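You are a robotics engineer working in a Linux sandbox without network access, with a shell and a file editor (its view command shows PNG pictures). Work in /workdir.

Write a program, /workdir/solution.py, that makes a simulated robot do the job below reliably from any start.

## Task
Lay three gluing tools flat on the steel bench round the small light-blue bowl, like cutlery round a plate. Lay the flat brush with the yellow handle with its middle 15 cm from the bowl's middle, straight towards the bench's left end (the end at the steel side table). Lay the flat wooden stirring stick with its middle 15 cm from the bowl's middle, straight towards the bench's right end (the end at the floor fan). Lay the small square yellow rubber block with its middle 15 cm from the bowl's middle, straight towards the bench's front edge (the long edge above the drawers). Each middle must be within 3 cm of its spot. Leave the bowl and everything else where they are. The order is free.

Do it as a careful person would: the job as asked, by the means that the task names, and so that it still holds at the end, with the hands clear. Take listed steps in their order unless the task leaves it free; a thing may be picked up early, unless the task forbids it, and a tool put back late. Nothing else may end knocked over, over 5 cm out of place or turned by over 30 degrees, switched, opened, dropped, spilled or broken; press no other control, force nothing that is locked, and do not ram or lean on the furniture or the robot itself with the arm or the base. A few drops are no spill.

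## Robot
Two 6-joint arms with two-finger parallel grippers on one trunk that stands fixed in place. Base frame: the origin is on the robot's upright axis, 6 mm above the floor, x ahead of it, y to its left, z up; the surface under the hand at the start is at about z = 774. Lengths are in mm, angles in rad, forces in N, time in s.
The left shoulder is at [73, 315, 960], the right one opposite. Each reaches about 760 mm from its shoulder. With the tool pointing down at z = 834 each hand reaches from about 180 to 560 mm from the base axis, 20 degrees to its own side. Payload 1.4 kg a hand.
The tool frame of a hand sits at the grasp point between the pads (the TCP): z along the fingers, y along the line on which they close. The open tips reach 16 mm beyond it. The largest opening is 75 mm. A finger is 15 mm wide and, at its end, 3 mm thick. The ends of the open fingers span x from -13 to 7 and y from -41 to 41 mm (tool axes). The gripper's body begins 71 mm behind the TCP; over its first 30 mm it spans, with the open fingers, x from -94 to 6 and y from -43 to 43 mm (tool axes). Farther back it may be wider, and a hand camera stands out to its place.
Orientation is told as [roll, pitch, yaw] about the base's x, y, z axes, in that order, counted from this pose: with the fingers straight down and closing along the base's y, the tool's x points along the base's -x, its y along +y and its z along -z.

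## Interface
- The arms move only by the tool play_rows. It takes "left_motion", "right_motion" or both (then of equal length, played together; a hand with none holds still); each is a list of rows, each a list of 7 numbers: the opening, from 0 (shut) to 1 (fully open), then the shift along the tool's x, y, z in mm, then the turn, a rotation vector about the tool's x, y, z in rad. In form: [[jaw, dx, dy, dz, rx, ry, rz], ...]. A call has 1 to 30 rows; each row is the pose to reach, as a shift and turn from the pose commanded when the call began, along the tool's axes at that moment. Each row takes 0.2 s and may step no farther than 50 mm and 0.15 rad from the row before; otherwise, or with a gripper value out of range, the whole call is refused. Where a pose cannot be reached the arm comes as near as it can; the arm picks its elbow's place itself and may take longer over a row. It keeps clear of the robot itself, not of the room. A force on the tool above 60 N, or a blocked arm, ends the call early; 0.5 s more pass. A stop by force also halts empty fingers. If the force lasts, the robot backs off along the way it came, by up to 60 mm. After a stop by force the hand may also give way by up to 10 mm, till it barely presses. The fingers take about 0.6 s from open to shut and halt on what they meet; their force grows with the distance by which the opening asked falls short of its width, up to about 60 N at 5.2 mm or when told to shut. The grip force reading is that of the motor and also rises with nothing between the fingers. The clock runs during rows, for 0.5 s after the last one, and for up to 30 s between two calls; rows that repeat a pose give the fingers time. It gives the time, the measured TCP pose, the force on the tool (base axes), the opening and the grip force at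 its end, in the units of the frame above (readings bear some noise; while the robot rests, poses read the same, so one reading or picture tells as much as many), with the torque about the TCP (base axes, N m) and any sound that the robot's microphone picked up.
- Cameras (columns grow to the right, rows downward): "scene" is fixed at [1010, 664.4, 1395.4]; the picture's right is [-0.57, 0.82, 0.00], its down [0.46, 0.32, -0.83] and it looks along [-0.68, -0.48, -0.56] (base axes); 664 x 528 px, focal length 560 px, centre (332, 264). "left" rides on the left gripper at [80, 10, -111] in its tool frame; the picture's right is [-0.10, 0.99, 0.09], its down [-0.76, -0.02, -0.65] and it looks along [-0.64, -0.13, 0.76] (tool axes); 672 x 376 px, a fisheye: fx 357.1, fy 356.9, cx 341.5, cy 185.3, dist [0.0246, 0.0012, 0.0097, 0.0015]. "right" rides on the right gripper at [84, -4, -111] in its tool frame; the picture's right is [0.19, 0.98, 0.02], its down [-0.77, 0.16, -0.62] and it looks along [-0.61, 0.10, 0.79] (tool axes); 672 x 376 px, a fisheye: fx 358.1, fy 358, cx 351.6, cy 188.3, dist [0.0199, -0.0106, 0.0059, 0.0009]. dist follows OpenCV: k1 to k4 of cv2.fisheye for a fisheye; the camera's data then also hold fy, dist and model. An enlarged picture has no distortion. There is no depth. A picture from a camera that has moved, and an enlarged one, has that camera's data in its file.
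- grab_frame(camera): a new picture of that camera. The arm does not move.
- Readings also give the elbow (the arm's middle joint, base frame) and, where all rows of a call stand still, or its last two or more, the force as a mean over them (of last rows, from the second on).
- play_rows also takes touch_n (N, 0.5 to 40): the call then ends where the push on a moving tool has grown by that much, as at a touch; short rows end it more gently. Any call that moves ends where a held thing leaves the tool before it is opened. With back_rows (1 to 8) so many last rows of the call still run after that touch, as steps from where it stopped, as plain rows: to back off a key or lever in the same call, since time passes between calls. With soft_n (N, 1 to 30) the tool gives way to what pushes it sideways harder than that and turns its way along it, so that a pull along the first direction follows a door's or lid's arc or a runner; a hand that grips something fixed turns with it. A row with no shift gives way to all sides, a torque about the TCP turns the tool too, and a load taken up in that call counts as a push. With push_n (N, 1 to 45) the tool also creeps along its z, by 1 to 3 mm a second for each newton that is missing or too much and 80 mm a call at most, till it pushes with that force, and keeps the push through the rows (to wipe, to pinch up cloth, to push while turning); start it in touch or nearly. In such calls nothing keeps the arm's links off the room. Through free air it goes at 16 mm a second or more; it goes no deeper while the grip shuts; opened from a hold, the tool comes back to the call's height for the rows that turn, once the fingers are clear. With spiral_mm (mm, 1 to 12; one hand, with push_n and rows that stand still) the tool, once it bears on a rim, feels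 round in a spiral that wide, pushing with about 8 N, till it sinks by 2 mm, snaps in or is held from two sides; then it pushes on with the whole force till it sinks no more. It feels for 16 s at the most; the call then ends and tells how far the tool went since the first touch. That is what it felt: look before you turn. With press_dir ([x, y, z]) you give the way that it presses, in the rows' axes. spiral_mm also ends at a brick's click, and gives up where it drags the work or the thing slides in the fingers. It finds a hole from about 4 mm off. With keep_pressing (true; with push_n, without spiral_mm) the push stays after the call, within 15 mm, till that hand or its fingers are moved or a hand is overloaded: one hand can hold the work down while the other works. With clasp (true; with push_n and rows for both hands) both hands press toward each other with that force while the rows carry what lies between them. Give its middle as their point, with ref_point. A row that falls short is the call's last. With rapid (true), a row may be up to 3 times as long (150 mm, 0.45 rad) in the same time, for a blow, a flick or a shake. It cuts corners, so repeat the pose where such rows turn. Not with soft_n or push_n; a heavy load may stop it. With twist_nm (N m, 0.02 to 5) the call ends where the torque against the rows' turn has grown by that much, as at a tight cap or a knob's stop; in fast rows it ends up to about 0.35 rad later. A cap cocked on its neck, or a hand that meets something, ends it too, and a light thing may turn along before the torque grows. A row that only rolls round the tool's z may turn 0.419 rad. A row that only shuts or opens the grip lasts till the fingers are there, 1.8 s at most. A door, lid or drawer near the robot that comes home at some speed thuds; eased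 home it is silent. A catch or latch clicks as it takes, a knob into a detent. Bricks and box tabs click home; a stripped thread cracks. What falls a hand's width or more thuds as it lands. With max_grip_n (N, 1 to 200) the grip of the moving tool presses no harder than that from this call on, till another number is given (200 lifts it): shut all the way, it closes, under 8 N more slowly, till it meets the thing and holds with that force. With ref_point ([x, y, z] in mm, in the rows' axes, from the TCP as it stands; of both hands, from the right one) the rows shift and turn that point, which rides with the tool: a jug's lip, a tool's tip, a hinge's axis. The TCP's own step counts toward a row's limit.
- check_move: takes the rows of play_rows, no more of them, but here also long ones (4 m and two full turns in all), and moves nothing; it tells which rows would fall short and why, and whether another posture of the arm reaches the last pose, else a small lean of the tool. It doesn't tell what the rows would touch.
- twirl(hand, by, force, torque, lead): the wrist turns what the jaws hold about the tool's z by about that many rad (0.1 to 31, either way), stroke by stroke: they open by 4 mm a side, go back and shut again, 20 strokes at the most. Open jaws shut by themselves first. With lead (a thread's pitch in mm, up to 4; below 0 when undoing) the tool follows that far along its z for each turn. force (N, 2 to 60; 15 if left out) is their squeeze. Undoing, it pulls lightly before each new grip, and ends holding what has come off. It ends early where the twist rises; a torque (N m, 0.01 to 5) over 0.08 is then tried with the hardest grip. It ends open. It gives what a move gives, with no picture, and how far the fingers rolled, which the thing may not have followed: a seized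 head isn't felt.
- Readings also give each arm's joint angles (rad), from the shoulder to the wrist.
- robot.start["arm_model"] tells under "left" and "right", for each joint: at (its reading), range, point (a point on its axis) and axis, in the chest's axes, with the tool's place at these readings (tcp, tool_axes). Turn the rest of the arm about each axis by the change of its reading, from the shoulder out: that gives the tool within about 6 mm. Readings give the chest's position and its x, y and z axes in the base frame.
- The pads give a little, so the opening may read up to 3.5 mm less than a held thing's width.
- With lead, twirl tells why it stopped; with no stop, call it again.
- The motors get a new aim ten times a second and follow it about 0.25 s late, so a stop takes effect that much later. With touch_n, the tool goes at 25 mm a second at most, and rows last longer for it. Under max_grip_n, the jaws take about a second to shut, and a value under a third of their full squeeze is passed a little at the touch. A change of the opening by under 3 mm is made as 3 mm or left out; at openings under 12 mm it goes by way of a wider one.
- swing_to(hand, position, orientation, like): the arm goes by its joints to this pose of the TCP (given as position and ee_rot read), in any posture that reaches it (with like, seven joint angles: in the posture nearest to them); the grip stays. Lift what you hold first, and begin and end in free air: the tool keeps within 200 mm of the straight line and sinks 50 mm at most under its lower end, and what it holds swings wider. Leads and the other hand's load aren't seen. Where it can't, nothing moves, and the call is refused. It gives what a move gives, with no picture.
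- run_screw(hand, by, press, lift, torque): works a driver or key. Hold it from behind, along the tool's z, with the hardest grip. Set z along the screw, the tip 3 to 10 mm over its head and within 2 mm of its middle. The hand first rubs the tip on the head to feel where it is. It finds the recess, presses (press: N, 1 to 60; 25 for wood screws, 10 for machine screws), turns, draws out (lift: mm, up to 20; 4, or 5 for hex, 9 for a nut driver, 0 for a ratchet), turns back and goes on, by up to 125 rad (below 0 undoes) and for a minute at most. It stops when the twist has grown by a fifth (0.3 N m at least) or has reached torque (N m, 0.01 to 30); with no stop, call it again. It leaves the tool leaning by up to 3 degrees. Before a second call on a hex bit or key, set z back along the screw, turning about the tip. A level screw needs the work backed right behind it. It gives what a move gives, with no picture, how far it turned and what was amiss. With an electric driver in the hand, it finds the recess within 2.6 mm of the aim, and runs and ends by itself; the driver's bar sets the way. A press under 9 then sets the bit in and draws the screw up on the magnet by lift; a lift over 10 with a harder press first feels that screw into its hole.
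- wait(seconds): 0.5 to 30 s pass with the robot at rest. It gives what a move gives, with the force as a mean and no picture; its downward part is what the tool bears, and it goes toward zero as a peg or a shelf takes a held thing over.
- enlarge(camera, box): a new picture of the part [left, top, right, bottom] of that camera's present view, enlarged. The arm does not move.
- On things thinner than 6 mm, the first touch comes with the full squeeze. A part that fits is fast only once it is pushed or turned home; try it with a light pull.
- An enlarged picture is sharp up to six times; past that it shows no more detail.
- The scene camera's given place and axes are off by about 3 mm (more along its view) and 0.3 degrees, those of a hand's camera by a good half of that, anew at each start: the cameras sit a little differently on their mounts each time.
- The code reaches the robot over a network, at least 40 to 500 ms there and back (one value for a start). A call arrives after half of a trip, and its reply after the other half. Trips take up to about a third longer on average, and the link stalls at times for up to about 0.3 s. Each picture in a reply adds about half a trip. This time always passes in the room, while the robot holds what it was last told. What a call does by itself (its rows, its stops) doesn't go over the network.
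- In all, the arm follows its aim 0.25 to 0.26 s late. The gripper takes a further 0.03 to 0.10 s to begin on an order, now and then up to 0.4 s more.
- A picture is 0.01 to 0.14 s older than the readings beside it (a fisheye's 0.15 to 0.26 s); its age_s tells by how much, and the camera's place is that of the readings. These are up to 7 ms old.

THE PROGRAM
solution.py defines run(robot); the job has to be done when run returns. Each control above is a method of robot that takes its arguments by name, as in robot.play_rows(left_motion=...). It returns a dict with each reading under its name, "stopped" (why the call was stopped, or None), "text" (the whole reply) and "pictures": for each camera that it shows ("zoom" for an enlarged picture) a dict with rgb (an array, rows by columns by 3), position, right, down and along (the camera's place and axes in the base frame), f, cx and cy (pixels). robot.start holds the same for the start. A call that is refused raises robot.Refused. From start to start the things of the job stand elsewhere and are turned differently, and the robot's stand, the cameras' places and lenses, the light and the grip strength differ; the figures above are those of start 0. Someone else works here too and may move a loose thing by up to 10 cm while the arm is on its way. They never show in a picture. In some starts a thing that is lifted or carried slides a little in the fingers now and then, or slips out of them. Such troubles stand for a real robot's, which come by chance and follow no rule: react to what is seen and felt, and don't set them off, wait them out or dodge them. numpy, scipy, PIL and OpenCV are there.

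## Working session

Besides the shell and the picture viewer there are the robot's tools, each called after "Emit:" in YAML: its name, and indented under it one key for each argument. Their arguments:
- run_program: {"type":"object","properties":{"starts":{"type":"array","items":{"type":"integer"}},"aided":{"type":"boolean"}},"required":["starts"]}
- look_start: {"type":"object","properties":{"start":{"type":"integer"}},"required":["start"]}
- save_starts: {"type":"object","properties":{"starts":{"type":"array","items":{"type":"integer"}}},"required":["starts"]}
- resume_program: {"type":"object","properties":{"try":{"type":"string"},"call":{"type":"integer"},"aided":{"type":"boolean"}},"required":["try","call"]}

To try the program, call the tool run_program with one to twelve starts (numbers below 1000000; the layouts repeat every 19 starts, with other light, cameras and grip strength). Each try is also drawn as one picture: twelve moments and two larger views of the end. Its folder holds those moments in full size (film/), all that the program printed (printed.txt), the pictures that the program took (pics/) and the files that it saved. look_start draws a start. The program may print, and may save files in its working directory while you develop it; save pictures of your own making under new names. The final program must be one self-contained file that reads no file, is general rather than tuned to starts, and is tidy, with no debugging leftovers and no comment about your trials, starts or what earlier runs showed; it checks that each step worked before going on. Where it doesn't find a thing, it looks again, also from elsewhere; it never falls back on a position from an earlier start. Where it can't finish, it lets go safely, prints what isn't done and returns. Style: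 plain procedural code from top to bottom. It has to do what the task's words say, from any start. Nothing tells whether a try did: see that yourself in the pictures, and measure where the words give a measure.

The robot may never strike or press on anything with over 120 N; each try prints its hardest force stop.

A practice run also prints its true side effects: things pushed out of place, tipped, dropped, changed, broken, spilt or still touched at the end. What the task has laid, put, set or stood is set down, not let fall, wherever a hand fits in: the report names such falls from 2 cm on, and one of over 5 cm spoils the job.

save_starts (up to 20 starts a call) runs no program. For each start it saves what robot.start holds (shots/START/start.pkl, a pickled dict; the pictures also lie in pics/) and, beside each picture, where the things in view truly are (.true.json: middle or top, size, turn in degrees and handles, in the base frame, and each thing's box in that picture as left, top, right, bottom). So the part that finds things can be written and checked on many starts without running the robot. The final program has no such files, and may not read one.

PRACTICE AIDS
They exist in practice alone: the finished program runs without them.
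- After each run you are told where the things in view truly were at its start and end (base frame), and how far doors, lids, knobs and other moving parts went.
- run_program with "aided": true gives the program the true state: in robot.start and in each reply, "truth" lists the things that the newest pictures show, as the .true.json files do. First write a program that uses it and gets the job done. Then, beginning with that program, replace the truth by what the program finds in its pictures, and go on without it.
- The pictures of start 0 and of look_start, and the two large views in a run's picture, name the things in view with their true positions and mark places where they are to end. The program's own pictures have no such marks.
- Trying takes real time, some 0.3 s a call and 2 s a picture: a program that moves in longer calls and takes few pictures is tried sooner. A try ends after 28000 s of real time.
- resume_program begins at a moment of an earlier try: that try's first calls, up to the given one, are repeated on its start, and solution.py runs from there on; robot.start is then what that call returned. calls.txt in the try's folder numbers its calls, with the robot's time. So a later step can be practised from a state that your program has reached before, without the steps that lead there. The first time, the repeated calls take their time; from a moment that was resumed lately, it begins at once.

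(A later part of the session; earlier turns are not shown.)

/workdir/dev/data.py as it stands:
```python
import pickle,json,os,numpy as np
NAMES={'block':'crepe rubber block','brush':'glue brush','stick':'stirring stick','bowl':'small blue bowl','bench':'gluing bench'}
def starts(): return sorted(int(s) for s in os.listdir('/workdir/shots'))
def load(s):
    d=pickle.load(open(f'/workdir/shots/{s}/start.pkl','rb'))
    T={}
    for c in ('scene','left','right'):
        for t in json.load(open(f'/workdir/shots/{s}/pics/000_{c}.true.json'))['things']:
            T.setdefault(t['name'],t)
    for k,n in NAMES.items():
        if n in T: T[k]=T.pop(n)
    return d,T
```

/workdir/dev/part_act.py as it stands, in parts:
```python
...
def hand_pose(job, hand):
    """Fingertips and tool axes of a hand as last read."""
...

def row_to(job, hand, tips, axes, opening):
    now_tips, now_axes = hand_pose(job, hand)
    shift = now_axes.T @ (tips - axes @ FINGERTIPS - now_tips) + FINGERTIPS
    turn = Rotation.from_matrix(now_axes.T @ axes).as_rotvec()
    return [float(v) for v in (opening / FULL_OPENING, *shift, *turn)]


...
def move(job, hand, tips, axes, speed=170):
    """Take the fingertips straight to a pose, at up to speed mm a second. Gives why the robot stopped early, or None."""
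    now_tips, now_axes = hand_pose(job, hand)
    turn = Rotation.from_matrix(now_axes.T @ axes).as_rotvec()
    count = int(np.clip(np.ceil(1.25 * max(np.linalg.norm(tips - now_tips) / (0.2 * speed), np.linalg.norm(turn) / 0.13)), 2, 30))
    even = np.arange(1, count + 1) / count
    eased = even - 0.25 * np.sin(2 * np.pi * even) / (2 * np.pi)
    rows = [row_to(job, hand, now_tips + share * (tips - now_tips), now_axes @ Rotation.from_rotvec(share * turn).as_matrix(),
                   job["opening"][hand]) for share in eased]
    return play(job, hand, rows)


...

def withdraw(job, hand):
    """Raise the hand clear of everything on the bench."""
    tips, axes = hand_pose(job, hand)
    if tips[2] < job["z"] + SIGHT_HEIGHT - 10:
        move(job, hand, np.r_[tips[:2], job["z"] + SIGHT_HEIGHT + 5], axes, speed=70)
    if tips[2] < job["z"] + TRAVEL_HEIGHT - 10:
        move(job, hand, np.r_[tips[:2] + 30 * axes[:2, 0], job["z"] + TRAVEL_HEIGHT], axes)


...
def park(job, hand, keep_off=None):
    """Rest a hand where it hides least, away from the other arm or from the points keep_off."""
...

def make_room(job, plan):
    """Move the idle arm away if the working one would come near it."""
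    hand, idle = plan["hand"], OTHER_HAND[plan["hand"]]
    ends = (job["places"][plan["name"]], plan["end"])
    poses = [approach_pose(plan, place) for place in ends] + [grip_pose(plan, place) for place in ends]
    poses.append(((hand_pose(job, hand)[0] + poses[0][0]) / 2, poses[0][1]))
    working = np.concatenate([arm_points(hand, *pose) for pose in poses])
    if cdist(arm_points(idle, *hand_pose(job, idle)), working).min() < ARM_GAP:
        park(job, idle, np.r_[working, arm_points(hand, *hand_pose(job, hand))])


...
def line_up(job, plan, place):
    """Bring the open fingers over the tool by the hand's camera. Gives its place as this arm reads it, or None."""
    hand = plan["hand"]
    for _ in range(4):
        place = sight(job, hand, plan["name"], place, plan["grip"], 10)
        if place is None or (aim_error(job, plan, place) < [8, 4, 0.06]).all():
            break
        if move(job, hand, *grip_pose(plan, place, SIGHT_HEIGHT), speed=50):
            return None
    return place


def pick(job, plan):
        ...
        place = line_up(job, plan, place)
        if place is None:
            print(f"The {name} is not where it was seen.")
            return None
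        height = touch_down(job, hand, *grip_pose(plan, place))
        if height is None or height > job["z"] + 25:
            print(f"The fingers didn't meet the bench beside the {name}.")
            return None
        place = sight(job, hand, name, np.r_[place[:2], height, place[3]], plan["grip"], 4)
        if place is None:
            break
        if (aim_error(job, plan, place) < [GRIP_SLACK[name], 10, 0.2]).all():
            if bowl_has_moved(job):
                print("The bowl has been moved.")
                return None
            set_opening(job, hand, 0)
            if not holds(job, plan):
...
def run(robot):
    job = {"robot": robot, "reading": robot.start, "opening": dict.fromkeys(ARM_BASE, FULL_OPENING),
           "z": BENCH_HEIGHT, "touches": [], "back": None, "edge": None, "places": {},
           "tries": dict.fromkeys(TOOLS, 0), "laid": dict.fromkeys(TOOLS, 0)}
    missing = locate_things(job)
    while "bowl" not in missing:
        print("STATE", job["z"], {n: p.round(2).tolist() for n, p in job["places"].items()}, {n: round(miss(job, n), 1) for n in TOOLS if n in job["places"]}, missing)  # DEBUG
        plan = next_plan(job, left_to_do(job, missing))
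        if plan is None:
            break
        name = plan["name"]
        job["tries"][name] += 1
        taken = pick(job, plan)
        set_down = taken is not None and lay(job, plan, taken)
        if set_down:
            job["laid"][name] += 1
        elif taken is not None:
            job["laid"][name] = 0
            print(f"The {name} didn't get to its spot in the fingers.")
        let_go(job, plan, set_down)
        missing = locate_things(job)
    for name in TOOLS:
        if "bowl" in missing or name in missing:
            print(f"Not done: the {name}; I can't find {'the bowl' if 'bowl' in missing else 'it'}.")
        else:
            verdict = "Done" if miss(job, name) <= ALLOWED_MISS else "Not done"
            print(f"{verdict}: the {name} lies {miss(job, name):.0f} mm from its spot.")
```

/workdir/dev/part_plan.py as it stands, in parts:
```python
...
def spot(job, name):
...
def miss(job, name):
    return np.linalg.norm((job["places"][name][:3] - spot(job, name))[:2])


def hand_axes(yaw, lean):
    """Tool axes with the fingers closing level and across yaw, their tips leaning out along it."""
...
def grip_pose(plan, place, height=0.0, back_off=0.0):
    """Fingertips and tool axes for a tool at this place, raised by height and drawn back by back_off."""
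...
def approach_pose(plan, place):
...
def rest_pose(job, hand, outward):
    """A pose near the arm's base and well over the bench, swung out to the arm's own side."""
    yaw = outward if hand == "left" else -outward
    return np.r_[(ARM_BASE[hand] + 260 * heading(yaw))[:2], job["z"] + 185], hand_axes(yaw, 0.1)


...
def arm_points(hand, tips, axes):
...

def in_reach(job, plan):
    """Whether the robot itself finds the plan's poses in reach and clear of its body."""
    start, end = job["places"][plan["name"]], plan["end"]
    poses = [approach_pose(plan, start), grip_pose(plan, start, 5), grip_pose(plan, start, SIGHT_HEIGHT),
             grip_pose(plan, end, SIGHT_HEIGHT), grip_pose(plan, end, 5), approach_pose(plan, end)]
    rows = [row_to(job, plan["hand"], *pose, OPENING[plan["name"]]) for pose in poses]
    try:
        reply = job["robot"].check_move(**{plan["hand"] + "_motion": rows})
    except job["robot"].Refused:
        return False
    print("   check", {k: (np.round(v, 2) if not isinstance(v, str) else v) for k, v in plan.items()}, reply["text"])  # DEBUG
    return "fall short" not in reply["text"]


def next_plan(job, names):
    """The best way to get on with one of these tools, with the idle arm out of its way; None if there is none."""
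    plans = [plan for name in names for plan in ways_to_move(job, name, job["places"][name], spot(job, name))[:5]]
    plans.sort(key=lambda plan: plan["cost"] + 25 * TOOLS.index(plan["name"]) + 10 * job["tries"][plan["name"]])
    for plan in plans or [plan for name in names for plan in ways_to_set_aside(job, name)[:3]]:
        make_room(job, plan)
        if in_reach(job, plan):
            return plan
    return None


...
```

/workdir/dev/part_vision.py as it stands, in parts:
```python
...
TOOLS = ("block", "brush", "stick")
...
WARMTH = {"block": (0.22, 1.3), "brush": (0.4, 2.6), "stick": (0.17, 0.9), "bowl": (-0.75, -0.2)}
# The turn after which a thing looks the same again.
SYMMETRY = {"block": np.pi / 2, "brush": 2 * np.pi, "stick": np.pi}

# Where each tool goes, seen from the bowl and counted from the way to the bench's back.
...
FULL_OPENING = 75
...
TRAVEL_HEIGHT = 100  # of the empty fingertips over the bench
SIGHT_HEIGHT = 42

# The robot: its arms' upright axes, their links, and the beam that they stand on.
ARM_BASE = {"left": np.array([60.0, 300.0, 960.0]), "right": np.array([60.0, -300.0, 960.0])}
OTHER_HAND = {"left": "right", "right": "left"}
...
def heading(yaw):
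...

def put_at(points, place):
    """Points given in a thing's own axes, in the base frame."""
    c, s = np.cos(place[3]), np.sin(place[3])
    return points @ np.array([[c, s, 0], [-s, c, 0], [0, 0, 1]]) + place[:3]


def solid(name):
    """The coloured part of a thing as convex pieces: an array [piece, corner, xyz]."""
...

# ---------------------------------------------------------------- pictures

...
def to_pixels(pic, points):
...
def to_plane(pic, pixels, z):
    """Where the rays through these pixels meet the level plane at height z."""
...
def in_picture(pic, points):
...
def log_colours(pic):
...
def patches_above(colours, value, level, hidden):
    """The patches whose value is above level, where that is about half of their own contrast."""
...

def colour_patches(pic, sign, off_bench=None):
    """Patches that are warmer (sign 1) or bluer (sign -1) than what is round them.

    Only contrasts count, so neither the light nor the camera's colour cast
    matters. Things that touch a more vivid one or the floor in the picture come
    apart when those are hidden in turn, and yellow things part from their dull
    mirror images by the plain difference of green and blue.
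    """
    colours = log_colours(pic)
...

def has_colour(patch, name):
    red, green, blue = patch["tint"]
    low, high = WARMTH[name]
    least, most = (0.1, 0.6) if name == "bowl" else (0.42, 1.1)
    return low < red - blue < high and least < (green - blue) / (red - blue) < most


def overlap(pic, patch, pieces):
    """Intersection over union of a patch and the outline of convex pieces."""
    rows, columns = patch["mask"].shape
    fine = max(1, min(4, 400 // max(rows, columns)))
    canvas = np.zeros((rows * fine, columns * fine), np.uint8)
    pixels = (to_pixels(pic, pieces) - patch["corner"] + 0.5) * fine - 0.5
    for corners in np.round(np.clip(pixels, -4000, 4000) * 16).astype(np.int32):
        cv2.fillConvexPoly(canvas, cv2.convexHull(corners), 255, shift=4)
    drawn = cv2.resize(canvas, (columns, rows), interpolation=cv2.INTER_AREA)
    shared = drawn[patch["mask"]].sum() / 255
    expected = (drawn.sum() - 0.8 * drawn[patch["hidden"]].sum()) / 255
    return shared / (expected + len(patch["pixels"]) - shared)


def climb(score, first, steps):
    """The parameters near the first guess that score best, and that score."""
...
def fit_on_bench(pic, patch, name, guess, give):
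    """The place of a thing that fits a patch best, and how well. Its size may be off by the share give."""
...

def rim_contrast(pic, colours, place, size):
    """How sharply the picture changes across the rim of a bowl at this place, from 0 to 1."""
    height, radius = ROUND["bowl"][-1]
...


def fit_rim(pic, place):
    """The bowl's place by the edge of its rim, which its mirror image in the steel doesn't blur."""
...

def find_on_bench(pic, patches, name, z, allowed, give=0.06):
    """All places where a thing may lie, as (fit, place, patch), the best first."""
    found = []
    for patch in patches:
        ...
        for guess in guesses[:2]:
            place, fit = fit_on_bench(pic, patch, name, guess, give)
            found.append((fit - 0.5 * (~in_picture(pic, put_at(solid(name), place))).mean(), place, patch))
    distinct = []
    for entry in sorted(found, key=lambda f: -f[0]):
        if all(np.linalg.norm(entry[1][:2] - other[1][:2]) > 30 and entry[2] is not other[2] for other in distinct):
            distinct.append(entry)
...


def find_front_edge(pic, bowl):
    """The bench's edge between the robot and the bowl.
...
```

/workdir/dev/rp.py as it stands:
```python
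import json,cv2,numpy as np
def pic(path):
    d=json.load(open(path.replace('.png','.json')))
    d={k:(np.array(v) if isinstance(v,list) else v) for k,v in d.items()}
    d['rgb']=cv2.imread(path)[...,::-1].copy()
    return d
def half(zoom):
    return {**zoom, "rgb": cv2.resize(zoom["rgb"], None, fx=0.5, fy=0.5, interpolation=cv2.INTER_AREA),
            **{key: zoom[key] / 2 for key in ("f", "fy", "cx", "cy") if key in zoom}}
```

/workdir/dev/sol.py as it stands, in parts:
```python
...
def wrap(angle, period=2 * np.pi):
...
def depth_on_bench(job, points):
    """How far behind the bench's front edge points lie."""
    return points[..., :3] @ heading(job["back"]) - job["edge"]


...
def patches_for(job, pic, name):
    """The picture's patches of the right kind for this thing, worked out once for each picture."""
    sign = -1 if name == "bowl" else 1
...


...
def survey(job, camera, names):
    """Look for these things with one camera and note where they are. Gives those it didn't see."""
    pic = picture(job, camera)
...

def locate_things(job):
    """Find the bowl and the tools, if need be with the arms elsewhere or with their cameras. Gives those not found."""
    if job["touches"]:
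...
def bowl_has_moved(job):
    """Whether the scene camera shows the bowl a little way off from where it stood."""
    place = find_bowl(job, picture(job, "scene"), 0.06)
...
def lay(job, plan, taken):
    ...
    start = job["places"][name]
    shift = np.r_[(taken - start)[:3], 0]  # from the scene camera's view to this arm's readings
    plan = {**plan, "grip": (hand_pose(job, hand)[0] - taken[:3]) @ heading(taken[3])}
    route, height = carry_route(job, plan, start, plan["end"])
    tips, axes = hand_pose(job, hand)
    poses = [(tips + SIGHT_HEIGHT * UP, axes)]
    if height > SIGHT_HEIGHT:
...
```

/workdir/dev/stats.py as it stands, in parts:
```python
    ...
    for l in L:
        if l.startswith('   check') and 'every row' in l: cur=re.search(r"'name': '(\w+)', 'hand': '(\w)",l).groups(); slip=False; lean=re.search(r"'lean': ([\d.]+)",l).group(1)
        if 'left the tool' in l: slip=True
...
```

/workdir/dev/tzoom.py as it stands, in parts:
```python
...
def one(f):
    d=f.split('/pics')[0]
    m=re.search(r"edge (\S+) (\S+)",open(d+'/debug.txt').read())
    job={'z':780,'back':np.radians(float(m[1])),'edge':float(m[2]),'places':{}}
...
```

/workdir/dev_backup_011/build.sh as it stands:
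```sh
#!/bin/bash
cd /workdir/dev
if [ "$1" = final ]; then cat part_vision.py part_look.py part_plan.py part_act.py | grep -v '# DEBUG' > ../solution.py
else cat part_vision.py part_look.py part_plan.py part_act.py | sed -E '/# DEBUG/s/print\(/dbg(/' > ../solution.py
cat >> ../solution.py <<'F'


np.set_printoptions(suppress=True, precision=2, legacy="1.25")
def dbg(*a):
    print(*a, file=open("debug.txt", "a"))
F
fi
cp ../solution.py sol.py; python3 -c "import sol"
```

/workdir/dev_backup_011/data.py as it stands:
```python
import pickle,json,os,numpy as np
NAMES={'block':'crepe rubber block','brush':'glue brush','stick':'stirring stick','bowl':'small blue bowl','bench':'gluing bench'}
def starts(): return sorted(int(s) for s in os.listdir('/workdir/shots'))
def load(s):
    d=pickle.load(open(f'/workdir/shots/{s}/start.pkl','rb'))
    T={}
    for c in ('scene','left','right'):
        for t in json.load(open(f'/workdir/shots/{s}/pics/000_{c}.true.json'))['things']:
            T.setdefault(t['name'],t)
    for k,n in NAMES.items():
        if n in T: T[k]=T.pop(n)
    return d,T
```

```bash
cd /workdir/dev; python3 - <<'E'
s=open("part_vision.py").read()
a=s.index("def colour_patches("); b=s.index("def has_colour(")
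s=s[:a]+'''def distinct_patches(colours, value, passes):
    """The patches at all levels of a value, without repeats. Each pass is the highest level and what to leave out."""
    patches = [patch for top, hidden in passes for level in np.arange(0.05, top, 0.05)
               for patch in patches_above(colours, value, level, hidden)]
    distinct = []
    for patch in sorted(patches, key=lambda p: abs(p["cut"] - 0.45) + 0.1 * p["hidden"].any()):
        if all(np.abs(patch["box"] - other["box"]).max() > 3 or abs(len(patch["pixels"]) / len(other["pixels"]) - 1) > 0.25
               for other in distinct):
            distinct.append(patch)
    return distinct


def colour_patches(pic, sign, off_bench=None):
    """Patches that are warmer (sign 1) or bluer (sign -1) than what is round them.

    Only contrasts count, so neither the light nor the camera's colour cast
    matters. Things that touch a more vivid one or the floor in the picture come
    apart when those are hidden in turn, and yellow things part from their dull
    mirror images by the plain difference of green and blue.
    """
    colours = log_colours(pic)
    warmth = sign * (colours[..., 0] - colours[..., 2])
    warmth -= np.percentile(warmth, 25)
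    nothing = np.zeros(warmth.shape, bool)
    passes = [(1.5, nothing)] + ([] if off_bench is None else [(0.5, off_bench)])
    for ceiling in (0.7, 0.9, 1.1, 1.3) if sign > 0 else (0.8,):
        vivid = cv2.dilate((warmth > ceiling).astype(np.uint8), np.ones((7, 7), np.uint8)) > 0
        passes.append((0.6 * ceiling, vivid))
    patches = distinct_patches(colours, warmth, passes)
    if sign > 0:
        yellow = (np.exp(colours[..., 1]) - np.exp(colours[..., 2])) / 100
        patches += distinct_patches(colours, yellow - np.percentile(yellow, 25), [(1.2, nothing)])
    return patches


'''+s[b:]
open("part_vision.py","w").write(s)
def sub(fn, a, b):
    s = open(fn).read()
    assert s.count(a) == 1, (fn, a, s.count(a))
    open(fn, "w").write(s.replace(a, b))
sub("part_vision.py",'''def overlap(pic, patch, pieces):
    """Intersection over union of a patch and the outline of convex pieces."""''','''def overlap(pic, patch, pieces, unseen=1.0):
    """Intersection over union of a patch and the outline of convex pieces. What the patch lacks counts by the share unseen."""''')
sub("part_vision.py",'''    return shared / (expected + len(patch["pixels"]) - shared)''','''    return shared / (len(patch["pixels"]) + unseen * (expected - shared))''')
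sub("part_vision.py",'''def rim_contrast(''','''def fit_near(pic, patches, name, expected, pivot, doubt, unseen=1.0):
    """The place of a tool that should lie near the expected one, or None if it isn't there.

    doubt tells how far its point pivot may be off along it, across it and in
    height, and how much it may be turned and sloped about that point.
    """
    pieces = solid(name) - [pivot, 0, 0]
    anchor = np.r_[put_at(np.array([pivot, 0, 0]), expected), expected[3]]

    def posed(p):
        sloped = pieces @ Rotation.from_rotvec([0, p[4], 0]).as_matrix()
        return put_at(sloped, np.r_[put_at(p[:3], anchor), anchor[3] + p[3]])

    outline = np.clip(to_pixels(pic, posed(np.zeros(5))).reshape(-1, 2), 0, pic["rgb"].shape[1::-1])
    least_area = 0.22 * cv2.contourArea(cv2.convexHull(outline.astype(np.float32)))
    best, best_fit = None, 0.7
    for patch in patches:
        if not has_colour(patch, name) or len(patch["pixels"]) < least_area:
            continue

        def score(p):
            return overlap(pic, patch, posed(p), unseen) - 0.015 * np.sum((p / doubt) ** 2)

        p = max((np.array([dx, dy, 0, 0, 0.0]) for dx in (-25, 0, 25) for dy in range(-36, 37, 9)), key=score)
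        if score(p) > 0.3:
            steps = np.diag(doubt * [0.4, 0.16, 0.6, 0.4, 0.55])
            p, _ = climb(score, p, steps)
            p, fit = climb(score, p, -steps / 2)
            print("   near", name, round(fit, 3), p.round(2), patch["tint"].round(2), unseen) if fit > 0.6 else None  # DEBUG
            if fit > best_fit:
                best, best_fit = p, fit
    if best is None:
        return None
    yaw = anchor[3] + best[3]
    return np.r_[(put_at(best[:3], anchor) - pivot * heading(yaw))[:2], expected[2], yaw]


def rim_contrast(''')
sub("part_vision.py",'''def find_on_bench(pic, patches, name, z, allowed, give=0.06):
    """All places where a thing may lie, as (fit, place, patch), the best first."""
''','''def find_on_bench(pic, patches, name, z, allowed, give, likely_yaw=None):
    """All places where a thing may lie, as (fit, place, patch), the best first.

    Where the brush's outline leaves open which way round it lies, the way nearer to likely_yaw wins.
    """
''')
sub("part_vision.py",'''            found.append((fit - 0.5 * (~in_picture(pic, put_at(solid(name), place))).mean(), place, patch))
''','''            fit -= 0.5 * (~in_picture(pic, put_at(solid(name), place))).mean()
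            if name == "brush" and likely_yaw is not None and np.cos(place[3] - likely_yaw) < 0:
                fit -= 0.07
            found.append((fit, place, patch))
''')
sub("part_vision.py",'''# The turn after which a thing looks the same again.
SYMMETRY = {"block": np.pi / 2, "brush": 2 * np.pi, "stick": np.pi}
''','''# How well an outline fits a tool that is seen whole, and one that is seen for the most part.
WHOLE_FIT = {"block": 0.85, "brush": 0.85, "stick": 0.89}
ROUGH_FIT = 0.72
''')
E
grep -n SYMMETRY part_*.py
cat > part_look.py <<'E'


# ---------------------------------------------------------------- looking

def picture(job, camera):
    if camera != "scene":
        job["robot"].wait(seconds=0.5)  # a hand's pictures lag behind its readings
    return job["robot"].grab_frame(camera=camera)["pictures"][camera]


def enlarged(job, scene, name, place):
    """An enlarged picture of a thing at this place, halved in size against the grain."""
    outline = to_pixels(scene, put_at(solid(name), place)).reshape(-1, 2)
    frame = np.array(scene["rgb"].shape[1::-1])
    size = frame * np.clip((1.5 * np.ptp(outline, axis=0) / frame).max(), 0.2, 0.6)
    corner = np.clip((outline.min(axis=0) + outline.max(axis=0) - size) / 2, 0, frame - size)
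    zoom = job["robot"].enlarge(camera="scene", box=[int(v) for v in (*corner, *(corner + size))])["pictures"]["zoom"]
    return {**zoom, "rgb": cv2.resize(zoom["rgb"], None, fx=0.5, fy=0.5, interpolation=cv2.INTER_AREA),
            **{key: zoom[key] / 2 for key in ("f", "fy", "cx", "cy") if key in zoom}}


def depth_on_bench(job, points):
    """How far behind the bench's front edge points lie."""
    return points[..., :3] @ heading(job["back"]) - job["edge"]


def may_lie_at(job, place):
    return np.hypot(*place[:2]) < 1100 and (job["edge"] is None or -25 < depth_on_bench(job, place) < 520)


def patches_for(job, pic, name):
    """The picture's patches of the right kind for this thing, worked out once for each picture."""
    sign = -1 if name == "bowl" else 1
    if ("patches", sign) not in pic:
        off_bench = None
        if sign > 0 and job["edge"] is not None:
            pixels = np.dstack(np.meshgrid(*map(np.arange, pic["rgb"].shape[1::-1])))
            off_bench = depth_on_bench(job, to_plane(pic, pixels, job["z"])) < (30 if "dist" in pic else 10)
        pic["patches", sign] = colour_patches(pic, sign, off_bench)
    return pic["patches", sign]


def matches(job, pic, name, near=None):
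    """Where the picture may show this thing, as (fit, place, patch), the best first."""
    def allowed(guess):
        return may_lie_at(job, guess) if near is None else apart(guess, near) < 80

    likely_yaw = job["places"][name][3] if name in job["places"] else job["back"]
    give = 0.15 if "dist" in pic else 0.06
    return find_on_bench(pic, patches_for(job, pic, name), name, job["z"], allowed, give, likely_yaw)


def best_match(job, pic, name, near=None):
    """How well a close picture shows this tool, and its place. A round outline speaks against the block."""
    rated = [(0, None)]
    for fit, place, patch in matches(job, pic, name, near):
        if name == "block":
            fit -= 0.03 + 2 * max(0, fit_on_bench(pic, patch, "cap", place, 0.5)[1] + 0.04 - fit)
        print("   match", name, round(fit, 3), place.round(2), patch["tint"].round(2), name == "block" and round(fit_on_bench(pic, patch, "cap", place, 0.5)[1], 3)) if fit > 0.5 else None  # DEBUG
        rated.append((fit, place))
    return max(rated, key=lambda entry: entry[0])


def find_bowl(job, pic):
    rims = [(fit, *fit_rim(pic, place)) for fit, place, _ in matches(job, pic, "bowl")[:3] if fit > 0.7]
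    fit, place, contrast = max(rims, key=lambda rim: rim[0] + rim[2], default=(0, None, 0))
    print("   bowl", fit, place, contrast)  # DEBUG
    return place if fit + contrast > 1.45 else None


def find_in_scene(job, scene, name):
    """A thing's place by the scene camera: where it shows whole, else where a part of it shows as expected, else roughly."""
    if name == "bowl":
        return find_bowl(job, scene)
    expected = job["places"].get(name)
    rough, rough_fit = None, ROUGH_FIT
    for fit, place, _ in matches(job, scene, name)[:3]:
        if fit > 0.8 and expected is not None and apart(place, expected) < 8:
            return place
        if fit > 0.55:
            fit, place = best_match(job, enlarged(job, scene, name, place), name, place)
            if fit > WHOLE_FIT[name]:
                return place
            if fit > rough_fit:
                rough, rough_fit = place, fit
    if expected is not None and in_picture(scene, put_at(solid(name), expected)).any():
        zoom = enlarged(job, scene, name, expected)
        place = fit_near(zoom, patches_for(job, zoom, name), name, expected, 0, np.array([15, 25, 1, 0.25, 0.01]), 0.15)
        if place is not None:
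            return place
    return rough


def find_from_hand(job, pic, name):
    """A thing's place by a hand's camera from afar.

    That camera is some degrees off. So a tool is measured from the bowl where
    that is in view too, and a place that is known better is only confirmed.
    """
    bowl = find_bowl(job, pic)
    fit, place = (1, bowl) if name == "bowl" else best_match(job, pic, name)
    if place is None or fit < ROUGH_FIT:
        return None
    doubt = 55
    if name != "bowl" and bowl is not None and "bowl" in job["places"] and apart(bowl, job["places"]["bowl"]) < 70:
        place[:2] += (job["places"]["bowl"] - bowl)[:2]
        doubt = 30
    print("   from hand", name, place, doubt, job["places"].get(name))  # DEBUG
    known = name in job["places"] and (name == "bowl" or job["laid"][name])
    return job["places"][name] if known and apart(place, job["places"][name]) < doubt else place


def survey(job, camera, names):
    """Look for these things with one camera and note where they are. Gives those it didn't see."""
    pic = picture(job, camera)
    missing = []
    for name in names:
        place = find_in_scene(job, pic, name) if camera == "scene" else find_from_hand(job, pic, name)
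        print("   survey", camera, name, place)  # DEBUG
        if place is None:
            missing.append(name)
            continue
        job["places"][name] = place
        if name == "bowl" and job["edge"] is None:
            back, edge, length = find_front_edge(pic, place)
            print("   edge", np.degrees(back), edge, length)  # DEBUG
            if length > 150:
                job["back"], job["edge"] = back, edge
            else:
                missing.append(name)
    return missing


def viewpoints(job, missing):
    """Hands and poses to look from: first towards where the missing things should be, then all round."""
    views = []
    for place in [job["places"][name] for name in missing if name in job["places"]]:
        hand = min(ARM_BASE, key=lambda side: apart(ARM_BASE[side], place))
        yaw = np.arctan2(*(place[:3] - ARM_BASE[hand])[1::-1])
        reach = np.clip(apart(ARM_BASE[hand], place) - 150, REST_REACH, 450)
        views.append((hand, (np.r_[(ARM_BASE[hand] + reach * heading(yaw))[:2], job["z"] + REST_HEIGHT], hand_axes(yaw, 0.35))))
    return views + [(hand, rest_pose(job, hand, outward)) for outward in (0.0, -0.35, -0.7, 0.5, 1.0) for hand in ARM_BASE]


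def locate_things(job):
    """Find the bowl and the tools, if need be with the arms elsewhere or with their cameras. Gives those not found."""
    if job["touches"]:
        job["z"] = float(np.median(job["touches"]))
    missing = survey(job, "scene", ("bowl",) + TOOLS)
    if missing:
        for hand in ARM_BASE:
            park(job, hand)
        missing = survey(job, "scene", missing)
    for hand, pose in viewpoints(job, missing):
        if not missing:
            break
        make_room(job, hand, [pose])
        move(job, hand, *pose)
        missing = survey(job, "scene", missing)
        if missing:
            missing = survey(job, hand, missing)
        park(job, hand)
    return missing


def bowl_has_moved(job):
    """Whether the scene camera shows the bowl a little way off from where it stood."""
    place = find_bowl(job, picture(job, "scene"))
    return place is not None and 20 < apart(place, job["places"]["bowl"]) < 150


def sight(job, plan, expected, height_doubt):
    """The place of the tool just in front of the fingers as this arm reads it, or None if it isn't there.

    The hand's camera sits where it should towards the fingers, but both are a
    little off towards the bench, so the bench's height and slope are fitted too.
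    """
    pic = picture(job, plan["hand"])
    doubt = np.array([25, 25, height_doubt, 0.25, 0.09])
    return fit_near(pic, patches_for(job, pic, plan["name"]), plan["name"], expected, plan["grip"], doubt)
E
python3 - <<'E'
def sub(fn, a, b):
    s = open(fn).read()
    assert s.count(a) == 1, (fn, a, s.count(a))
    open(fn, "w").write(s.replace(a, b))
sub("part_vision.py",'''def put_at(''','''def apart(a, b):
    """The level distance between two points or places."""
    return np.linalg.norm(a[:2] - b[:2])


def put_at(''')
sub("part_vision.py",'np.linalg.norm(entry[1][:2] - other[1][:2]) > 30','apart(entry[1], other[1]) > 30')
sub("part_vision.py",'SIGHT_HEIGHT = 42\n','SIGHT_HEIGHT = 42\nREST_HEIGHT, REST_REACH = 185, 260\n')
sub("part_plan.py",'''np.linalg.norm((job["places"][name][:3] - spot(job, name))[:2])''','apart(job["places"][name], spot(job, name))')
sub("part_plan.py",'''(ARM_BASE[hand] + 260 * heading(yaw))[:2], job["z"] + 185]''','''(ARM_BASE[hand] + REST_REACH * heading(yaw))[:2], job["z"] + REST_HEIGHT]''')
sub("part_plan.py",'''        make_room(job, plan)
        if in_reach(job, plan):
''','''        start, end = job["places"][plan["name"]], plan["end"]
        poses = [approach_pose(plan, start), grip_pose(plan, start, 5), grip_pose(plan, start, SIGHT_HEIGHT),
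                 grip_pose(plan, end, SIGHT_HEIGHT), grip_pose(plan, end, 5), approach_pose(plan, end)]
        make_room(job, plan["hand"], poses)
        print("   plan", {k: (np.round(v, 2) if not isinstance(v, str) else v) for k, v in plan.items()})  # DEBUG
        if in_reach(job, plan["hand"], poses):
''')
s=open("part_plan.py").read()
a=s.index("def in_reach("); b=s.index("def next_plan(")
s=s[:a]+'''def in_reach(job, hand, poses):
    """Whether the robot itself finds these poses in reach and clear of its body."""
    try:
        reply = job["robot"].check_move(**{hand + "_motion": [row_to(job, hand, *pose) for pose in poses]})
    except job["robot"].Refused:
        return False
    print("   check", reply["text"])  # DEBUG
    return "fall short" not in reply["text"]


'''+s[b:]
open("part_plan.py","w").write(s)
sub("part_act.py",'def row_to(job, hand, tips, axes, opening):','def row_to(job, hand, tips, axes):')
sub("part_act.py",'(opening / FULL_OPENING, *shift, *turn)','(job["opening"][hand] / FULL_OPENING, *shift, *turn)')
sub("part_act.py",'''Rotation.from_rotvec(share * turn).as_matrix(),
                   job["opening"][hand]) for share in eased]''','''Rotation.from_rotvec(share * turn).as_matrix())
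            for share in eased]''')
sub("part_act.py",'''def make_room(job, plan):
    """Move the idle arm away if the working one would come near it."""
    hand, idle = plan["hand"], OTHER_HAND[plan["hand"]]
    ends = (job["places"][plan["name"]], plan["end"])
    poses = [approach_pose(plan, place) for place in ends] + [grip_pose(plan, place) for place in ends]
    poses.append(((hand_pose(job, hand)[0] + poses[0][0]) / 2, poses[0][1]))
    working = np.concatenate([arm_points(hand, *pose) for pose in poses])
''','''def make_room(job, hand, poses):
    """Move the idle arm away if this hand's arm would come near it on its way through these poses."""
    idle = OTHER_HAND[hand]
    halfway = ((hand_pose(job, hand)[0] + poses[0][0]) / 2, poses[0][1])
    working = np.concatenate([arm_points(hand, *pose) for pose in [halfway] + poses])
''')
sub("part_act.py",'sight(job, hand, plan["name"], place, plan["grip"], 10)','sight(job, plan, place, 10)')
sub("part_act.py",'sight(job, hand, name, np.r_[place[:2], height, place[3]], plan["grip"], 4)','sight(job, plan, np.r_[place[:2], height, place[3]], 4)')
sub("part_act.py",'''    withdraw(job, hand)
    move(job, hand, *min(''','''    withdraw(job, hand)
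    job["opening"][hand] = FULL_OPENING
    move(job, hand, *min(''')
sub("part_act.py",'''            job["laid"][name] += 1
''','''            job["laid"][name] += 1
            job["places"][name] = plan["end"]
''')
E
./build.sh; sed -i "s/if l.startswith('   check') and 'every row' in l:/if l.startswith('   plan') or (l.startswith('   check {') and 'every row' in l):/" stats.py
```

```text
(no output)
```

```bash
cd /workdir/dev; cat > tpart.py <<'E'
import glob,re,sys,time
from rp import *
import sol
from sol import *
sol.dbg=lambda *a:None
from multiprocessing import Pool
cv2.setNumThreads(1)
D=np.array([15, 25, 1, 0.25, 0.01])
job={'z':778,'back':np.radians(-6.1),'edge':293,'places':{}}
p=half(pic('/workdir/runs/012_start107/pics/076_zoom.png'))
for dx,dy in ((0,0),(15,0),(-15,0),(30,10),(-30,-10),(0,25),(60,0),(-60,0),(0,60)):
    print(dx,dy,fit_near(p,patches_for(job,p,'brush'),'brush',np.array([624.2+dx,122.5+dy,778,-0.11]),0,D,0.15))
def one(f):
    rng=np.random.default_rng(len(f)+int(re.search(r'start(\d+)',f)[1]))
    d=f.split('/pics')[0]
    m=re.search(r"edge (\S+) (\S+)",open(d+'/debug.txt').read())
    job={'z':780,'back':np.radians(float(m[1])),'edge':float(m[2]),'places':{}}
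    n={'002':'block','003':'brush','004':'stick'}[f.split('/')[-1][:3]]
    p=half(pic(f)); fit,pl=best_match(job,p,n)
    if fit<0.85: return []
    out=[]
    for share in (0.25,0.55):
        q=half(pic(f)); lo,hi=solid(n)[...,0].min(),solid(n)[...,0].max(); cut=hi-share*(hi-lo)
        poly=to_pixels(q,put_at(np.array([[cut,-60,6],[cut,60,6],[hi+40,60,6],[hi+40,-60,6]]),pl))
        cv2.fillConvexPoly(q['rgb'],poly.astype(np.int32),(60,60,62))
        e=pl+np.r_[rng.normal(0,9,2),0,rng.normal(0,.06)]
        r=fit_near(q,patches_for(job,q,n),n,e,0,D,0.15)
        f2,r2=best_match({**job,'places':{n:e}},q,n)
        out.append(f"{n} {share} belief {apart(e,pl):.0f} -> {-1 if r is None else apart(r,pl):.0f}   plain {f2:.2f} {-1 if r2 is None else apart(r2,pl):.0f}")
    return out
with Pool(2) as P:
    for r in sorted(sum(P.map(one,sorted(glob.glob('/workdir/runs/012*/pics/00[234]_zoom.png'))),[])): print(r)
E
time python3 tpart.py
```

```text
0 0 [626.4  118.87 778.    -0.1 ]
15 0 [632.56 118.24 778.    -0.11]
-15 0 [617.33 119.64 778.    -0.11]
30 10 [633.61 117.2  778.    -0.12]
-30 -10 [616.98 119.81 778.    -0.09]
0 25 [625.94 118.6  778.    -0.11]
60 0 [634.9  117.51 778.    -0.11]
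-60 0 [602.66 120.29 778.    -0.13]
0 60 None
block 0.25 belief 13 -> 7   plain 0.45 8
block 0.25 belief 15 -> 1   plain 0.62 5
block 0.25 belief 19 -> 3   plain 0.56 3
block 0.25 belief 19 -> 7   plain 0.62 3
block 0.25 belief 2 -> 3   plain 0.61 5
block 0.25 belief 20 -> 5   plain 0.60 16
block 0.25 belief 21 -> 6   plain 0.64 10
block 0.25 belief 7 -> 8   plain 0.55 7
block 0.25 belief 8 -> 2   plain 0.61 7
block 0.25 belief 8 -> 6   plain 0.64 14
block 0.25 belief 9 -> 4   plain 0.49 16
block 0.25 belief 9 -> 9   plain 0.47 15
block 0.55 belief 10 -> 4   plain 0.10 21
block 0.55 belief 13 -> 16   plain 0.27 15
block 0.55 belief 16 -> 2   plain 0.17 16
block 0.55 belief 16 -> 2   plain 0.34 14
block 0.55 belief 18 -> 1   plain 0.24 29
block 0.55 belief 19 -> 10   plain 0.28 29
block 0.55 belief 27 -> 3   plain 0.35 70
block 0.55 belief 5 -> 7   plain 0.29 27
block 0.55 belief 6 -> 5   plain 0.18 29
block 0.55 belief 7 -> -1   plain 0.00 -1
block 0.55 belief 7 -> 8   plain 0.32 12
block 0.55 belief 8 -> 3   plain 0.45 19
brush 0.25 belief 13 -> 1   plain 0.70 5
brush 0.25 belief 15 -> 3   plain 0.70 5
brush 0.25 belief 19 -> 2   plain 0.68 6
brush 0.25 belief 19 -> 4   plain 0.66 5
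brush 0.25 belief 2 -> 2   plain 0.71 4
brush 0.25 belief 20 -> 2   plain 0.62 1
brush 0.25 belief 21 -> 3   plain 0.67 4
brush 0.25 belief 7 -> 6   plain 0.73 6
brush 0.25 belief 8 -> 0   plain 0.69 10
brush 0.25 belief 8 -> 2   plain 0.66 13
brush 0.25 belief 9 -> 3   plain 0.63 11
brush 0.25 belief 9 -> 5   plain 0.63 1
brush 0.55 belief 10 -> 3   plain 0.00 -1
brush 0.55 belief 13 -> 0   plain 0.00 -1
brush 0.55 belief 16 -> 0   plain 0.51 2
brush 0.55 belief 16 -> 2   plain 0.00 -1
brush 0.55 belief 18 -> 5   plain 0.00 -1
brush 0.55 belief 19 -> 4   plain 0.51 1
brush 0.55 belief 27 -> 5   plain 0.46 128
brush 0.55 belief 5 -> 4   plain 0.45 86
brush 0.55 belief 6 -> 7   plain 0.35 98
brush 0.55 belief 7 -> 2   plain 0.00 -1
brush 0.55 belief 7 -> 3   plain 0.00 -1
brush 0.55 belief 8 -> 8   plain 0.00 -1
stick 0.25 belief 13 -> 10   plain 0.76 33
stick 0.25 belief 15 -> 13   plain 0.75 28
stick 0.25 belief 19 -> 1   plain 0.75 34
stick 0.25 belief 19 -> 19   plain 0.84 54
stick 0.25 belief 2 -> 1   plain 0.76 25
stick 0.25 belief 20 -> 4   plain 0.74 25
stick 0.25 belief 21 -> 1   plain 0.77 24
stick 0.25 belief 7 -> 4   plain 0.75 26
stick 0.25 belief 8 -> 0   plain 0.74 21
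stick 0.25 belief 8 -> 2   plain 0.78 50
stick 0.25 belief 9 -> 1   plain 0.75 23
stick 0.25 belief 9 -> 1   plain 0.75 26
stick 0.55 belief 10 -> 1   plain 0.00 -1
stick 0.55 belief 13 -> 2   plain 0.47 108
stick 0.55 belief 16 -> 1   plain 0.57 0
stick 0.55 belief 16 -> 2   plain 0.00 -1
stick 0.55 belief 18 -> 17   plain 0.46 112
stick 0.55 belief 19 -> 6   plain 0.47 111
stick 0.55 belief 27 -> 24   plain 0.55 6
stick 0.55 belief 5 -> 1   plain 0.43 56
stick 0.55 belief 6 -> 2   plain 0.00 -1
stick 0.55 belief 7 -> 1   plain 0.00 -1
stick 0.55 belief 7 -> 4   plain 0.66 167
stick 0.55 belief 8 -> 2   plain 0.44 55
real	0m20.204s
user	0m36.833s
sys	0m0.178s
```

```bash
cd /workdir/dev; python3 - <<'E'
def sub(fn, a, b):
    s = open(fn).read()
    assert s.count(a) == 1, (fn, a, s.count(a))
    open(fn, "w").write(s.replace(a, b))
sub("part_act.py",'''    shift = np.r_[(taken - start)[:3], 0]  # from the scene camera's view to this arm's readings
''','''    shift = np.r_[(taken - start)[:3], 0]  # from the scene camera's view to this arm's readings
    print("   shift", shift)  # DEBUG
    if apart(taken, start) > 28:  # too far for that: the tool was moved after it was seen
        start, shift = taken - shift * [0, 0, 1, 0], shift * [0, 0, 1, 0]
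''')
E
./build.sh
cat > tsurvey.py <<'E'
from data import *
import sol,sys,time
from sol import *
sol.dbg=lambda *a:None
from multiprocessing import Pool
cv2.setNumThreads(1)
class Fake:
    def __init__(s,d): s.start=d; s.n=0
    def grab_frame(s,camera): return {'pictures':{camera:dict(s.start['pictures'][camera])}}
    def enlarge(s,camera,box):
        s.n+=1
        p=s.start['pictures'][camera]; l,t,r,b=box; k=664/(r-l)
        im=cv2.warpAffine(p['rgb'],np.array([[k,0,-l*k+(k-1)/2],[0,k,-t*k+(k-1)/2]]),(664,528),flags=cv2.INTER_CUBIC)
        return {'pictures':{'zoom':{**p,'rgb':im,'f':p['f']*k,'cx':(p['cx']-l)*k,'cy':(p['cy']-t)*k}}}
def one(s):
    d,T=load(s); R=Fake(d); t0=time.process_time()
    job={'robot':R,'z':780,'back':None,'edge':None,'places':{},'laid':dict.fromkeys(TOOLS,0)}
    miss=survey(job,'scene',('bowl',)+TOOLS)
    e={n:round(apart(job['places'][n],np.array(T[n]['centre']))) for n in job['places'] if n in T}
    y=np.degrees(wrap(job['places']['brush'][3]-np.radians(T['brush']['yaw']))) if 'brush' in job['places'] else 0
    return s,miss,e,round(y),R.n,round(time.process_time()-t0,1)
if __name__=='__main__':
    R=Pool(2).map(one,[int(a) for a in sys.argv[1:]] or starts())
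    for r in R:
        if r[1] or max(r[2].values())>24 or abs(r[3])>10 or r[4]>4: print(r)
    print(len(R),np.mean([r[4] for r in R]),np.max([r[5] for r in R]))
E
time python3 tsurvey.py
```

```text
(26, [], {'block': 6, 'brush': 6, 'stick': 2}, 0, 5, 3.8)
(5004, [], {'block': 18, 'brush': 18, 'stick': 27}, 0, 3, 3.7)
(900013, [], {'bowl': 22, 'block': 23, 'brush': 25, 'stick': 14}, 0, 3, 4.6)
100 3.03 4.6
real	2m57.663s
user	5m41.389s
sys	0m1.344s
```

```bash
cd /workdir/dev; cat tplan.py; python3 - <<'E'
from data import *
from sol import *
for s in range(19):
    d,T=load(s); a=np.radians(T['bench']['yaw']+90); c=np.array(T['bench']['centre']); o=c-535*heading(a)
    f=lambda p:(round((np.array(p)-o)@heading(a)),round((np.array(p)-o)@heading(a+np.pi/2)))
    if s==8: T['bowl']={'centre':[757.2,26.5,0]}
    if s==7: T['bowl']={'centre':[510,582,0]}
    if s==9: T['bowl']={'centre':[496,626,0]}
    print(s,'robot',f([0,0,0]),round(-np.degrees(a)),'bowl',f(T['bowl']['centre']),*[(n,f(T[n]['centre']),round(np.degrees(wrap(np.radians(T[n]['yaw'])-a)))) for n in TOOLS])
E
```

```text
from data import *
from sol import *
import time
def truthjob(s):
    d,T=load(s); z=T['bench']['foot_top_z'][1]; a=np.radians(T['bench']['yaw']+90)
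    job={'z':z,'back':a,'edge':np.array(T['bench']['centre'])@heading(a)-535,'places':{n:np.r_[T[n]['centre'][:2],z,np.radians(T[n]['yaw'])] for n in TOOLS}}
    job['places']['bowl']=find_bowl(job,d['pictures']['scene'],.06)
    return job
if __name__=='__main__':
  for s in range(19):
    job=truthjob(s); todo=list(TOOLS); out=[]; t0=time.time()
    while todo:
        P=[p for n in todo for p in ways_to_move(job,n,job['places'][n],spot(job,n))[:1]]
        if not P: out.append('NONE %s'%todo); break
        p=min(P,key=lambda p:p['cost']+25*TOOLS.index(p['name'])); n=p['name']
        route,h=carry_route(job,p,job['places'][n],p['end'])
        job['places'][n]=p['end']; todo.remove(n)
        out.append('%s %s g%3d l%2d sk%3d sh%2d c%3d h%d/%d'%(n,p['hand'][0],p['grip'],round(np.degrees(p['lean'])),np.degrees(wrap(p['end'][3]+p['turn']-job['back'])),round(miss(job,n)),p['cost'],h,len(route)))
    print('%2d'%s,' | '.join(out),'%.1f'%(time.time()-t0))
0 robot (-281, 189) 1 bowl (287, 303) ('block', (136, 470), -50) ('brush', (231, 610), -6) ('stick', (203, -46), -5)
1 robot (-274, 208) -6 bowl (266, 181) ('block', (45, 404), 97) ('brush', (152, 627), 18) ('stick', (142, -265), -16)
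2 robot (-268, 159) -7 bowl (289, 260) ('block', (155, 387), 82) ('brush', (75, 455), 3) ('stick', (82, -150), -4)
3 robot (-285, 176) -2 bowl (306, 259) ('block', (160, 417), 117) ('brush', (278, 557), 21) ('stick', (100, 46), -36)
4 robot (-222, 169) -4 bowl (317, 198) ('block', (63, 381), 106) ('brush', (152, 623), -9) ('stick', (124, -144), -34)
5 robot (-295, 168) -6 bowl (252, 183) ('block', (31, 269), -15) ('brush', (120, 539), 28) ('stick', (149, -175), -22)
6 robot (-470, 376) 44 bowl (307, 280) ('block', (52, 460), 163) ('brush', (223, 546), -5) ('stick', (196, -30), -16)
7 robot (-470, 190) -41 bowl (297, 295) ('block', (132, 475), 34) ('brush', (188, 570), 27) ('stick', (78, -138), -7)
8 robot (-454, 83) 6 bowl (296, 189) ('block', (122, 263), -15) ('brush', (120, 544), -1) ('stick', (96, -142), -9)
9 robot (-487, 251) -49 bowl (311, 288) ('block', (157, 461), 36) ('brush', (176, 556), 24) ('stick', (170, 48), -25)
10 robot (-287, 219) -1 bowl (268, 301) ('block', (50, 523), 80) ('brush', (256, 580), -3) ('stick', (181, -99), -39)
11 robot (-262, 221) -5 bowl (313, 272) ('block', (47, 413), 126) ('brush', (191, 447), 10) ('stick', (214, 14), -3)
12 robot (-289, 233) 6 bowl (316, 273) ('block', (41, 388), 151) ('brush', (272, 619), 2) ('stick', (149, 3), -14)
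13 robot (-246, 218) 3 bowl (284, 177) ('block', (84, 256), -51) ('brush', (123, 365), 20) ('stick', (193, -129), -15)
14 robot (-461, 297) 4 bowl (269, 292) ('block', (125, 465), 103) ('brush', (168, 574), 12) ('stick', (172, -32), -20)
15 robot (-204, 151) 4 bowl (290, 153) ('block', (37, 354), 63) ('brush', (275, 475), 23) ('stick', (181, -228), -19)
16 robot (-239, 241) 6 bowl (257, 248) ('block', (94, 349), 135) ('brush', (169, 514), 13) ('stick', (197, -58), -28)
17 robot (-266, 252) 3 bowl (306, 233) ('block', (72, 324), -177) ('brush', (254, 546), 7) ('stick', (194, 70), -20)
18 robot (-298, 243) -4 bowl (277, 297) ('block', (77, 348), 23) ('brush', (144, 554), 24) ('stick', (118, 51), -9)
```

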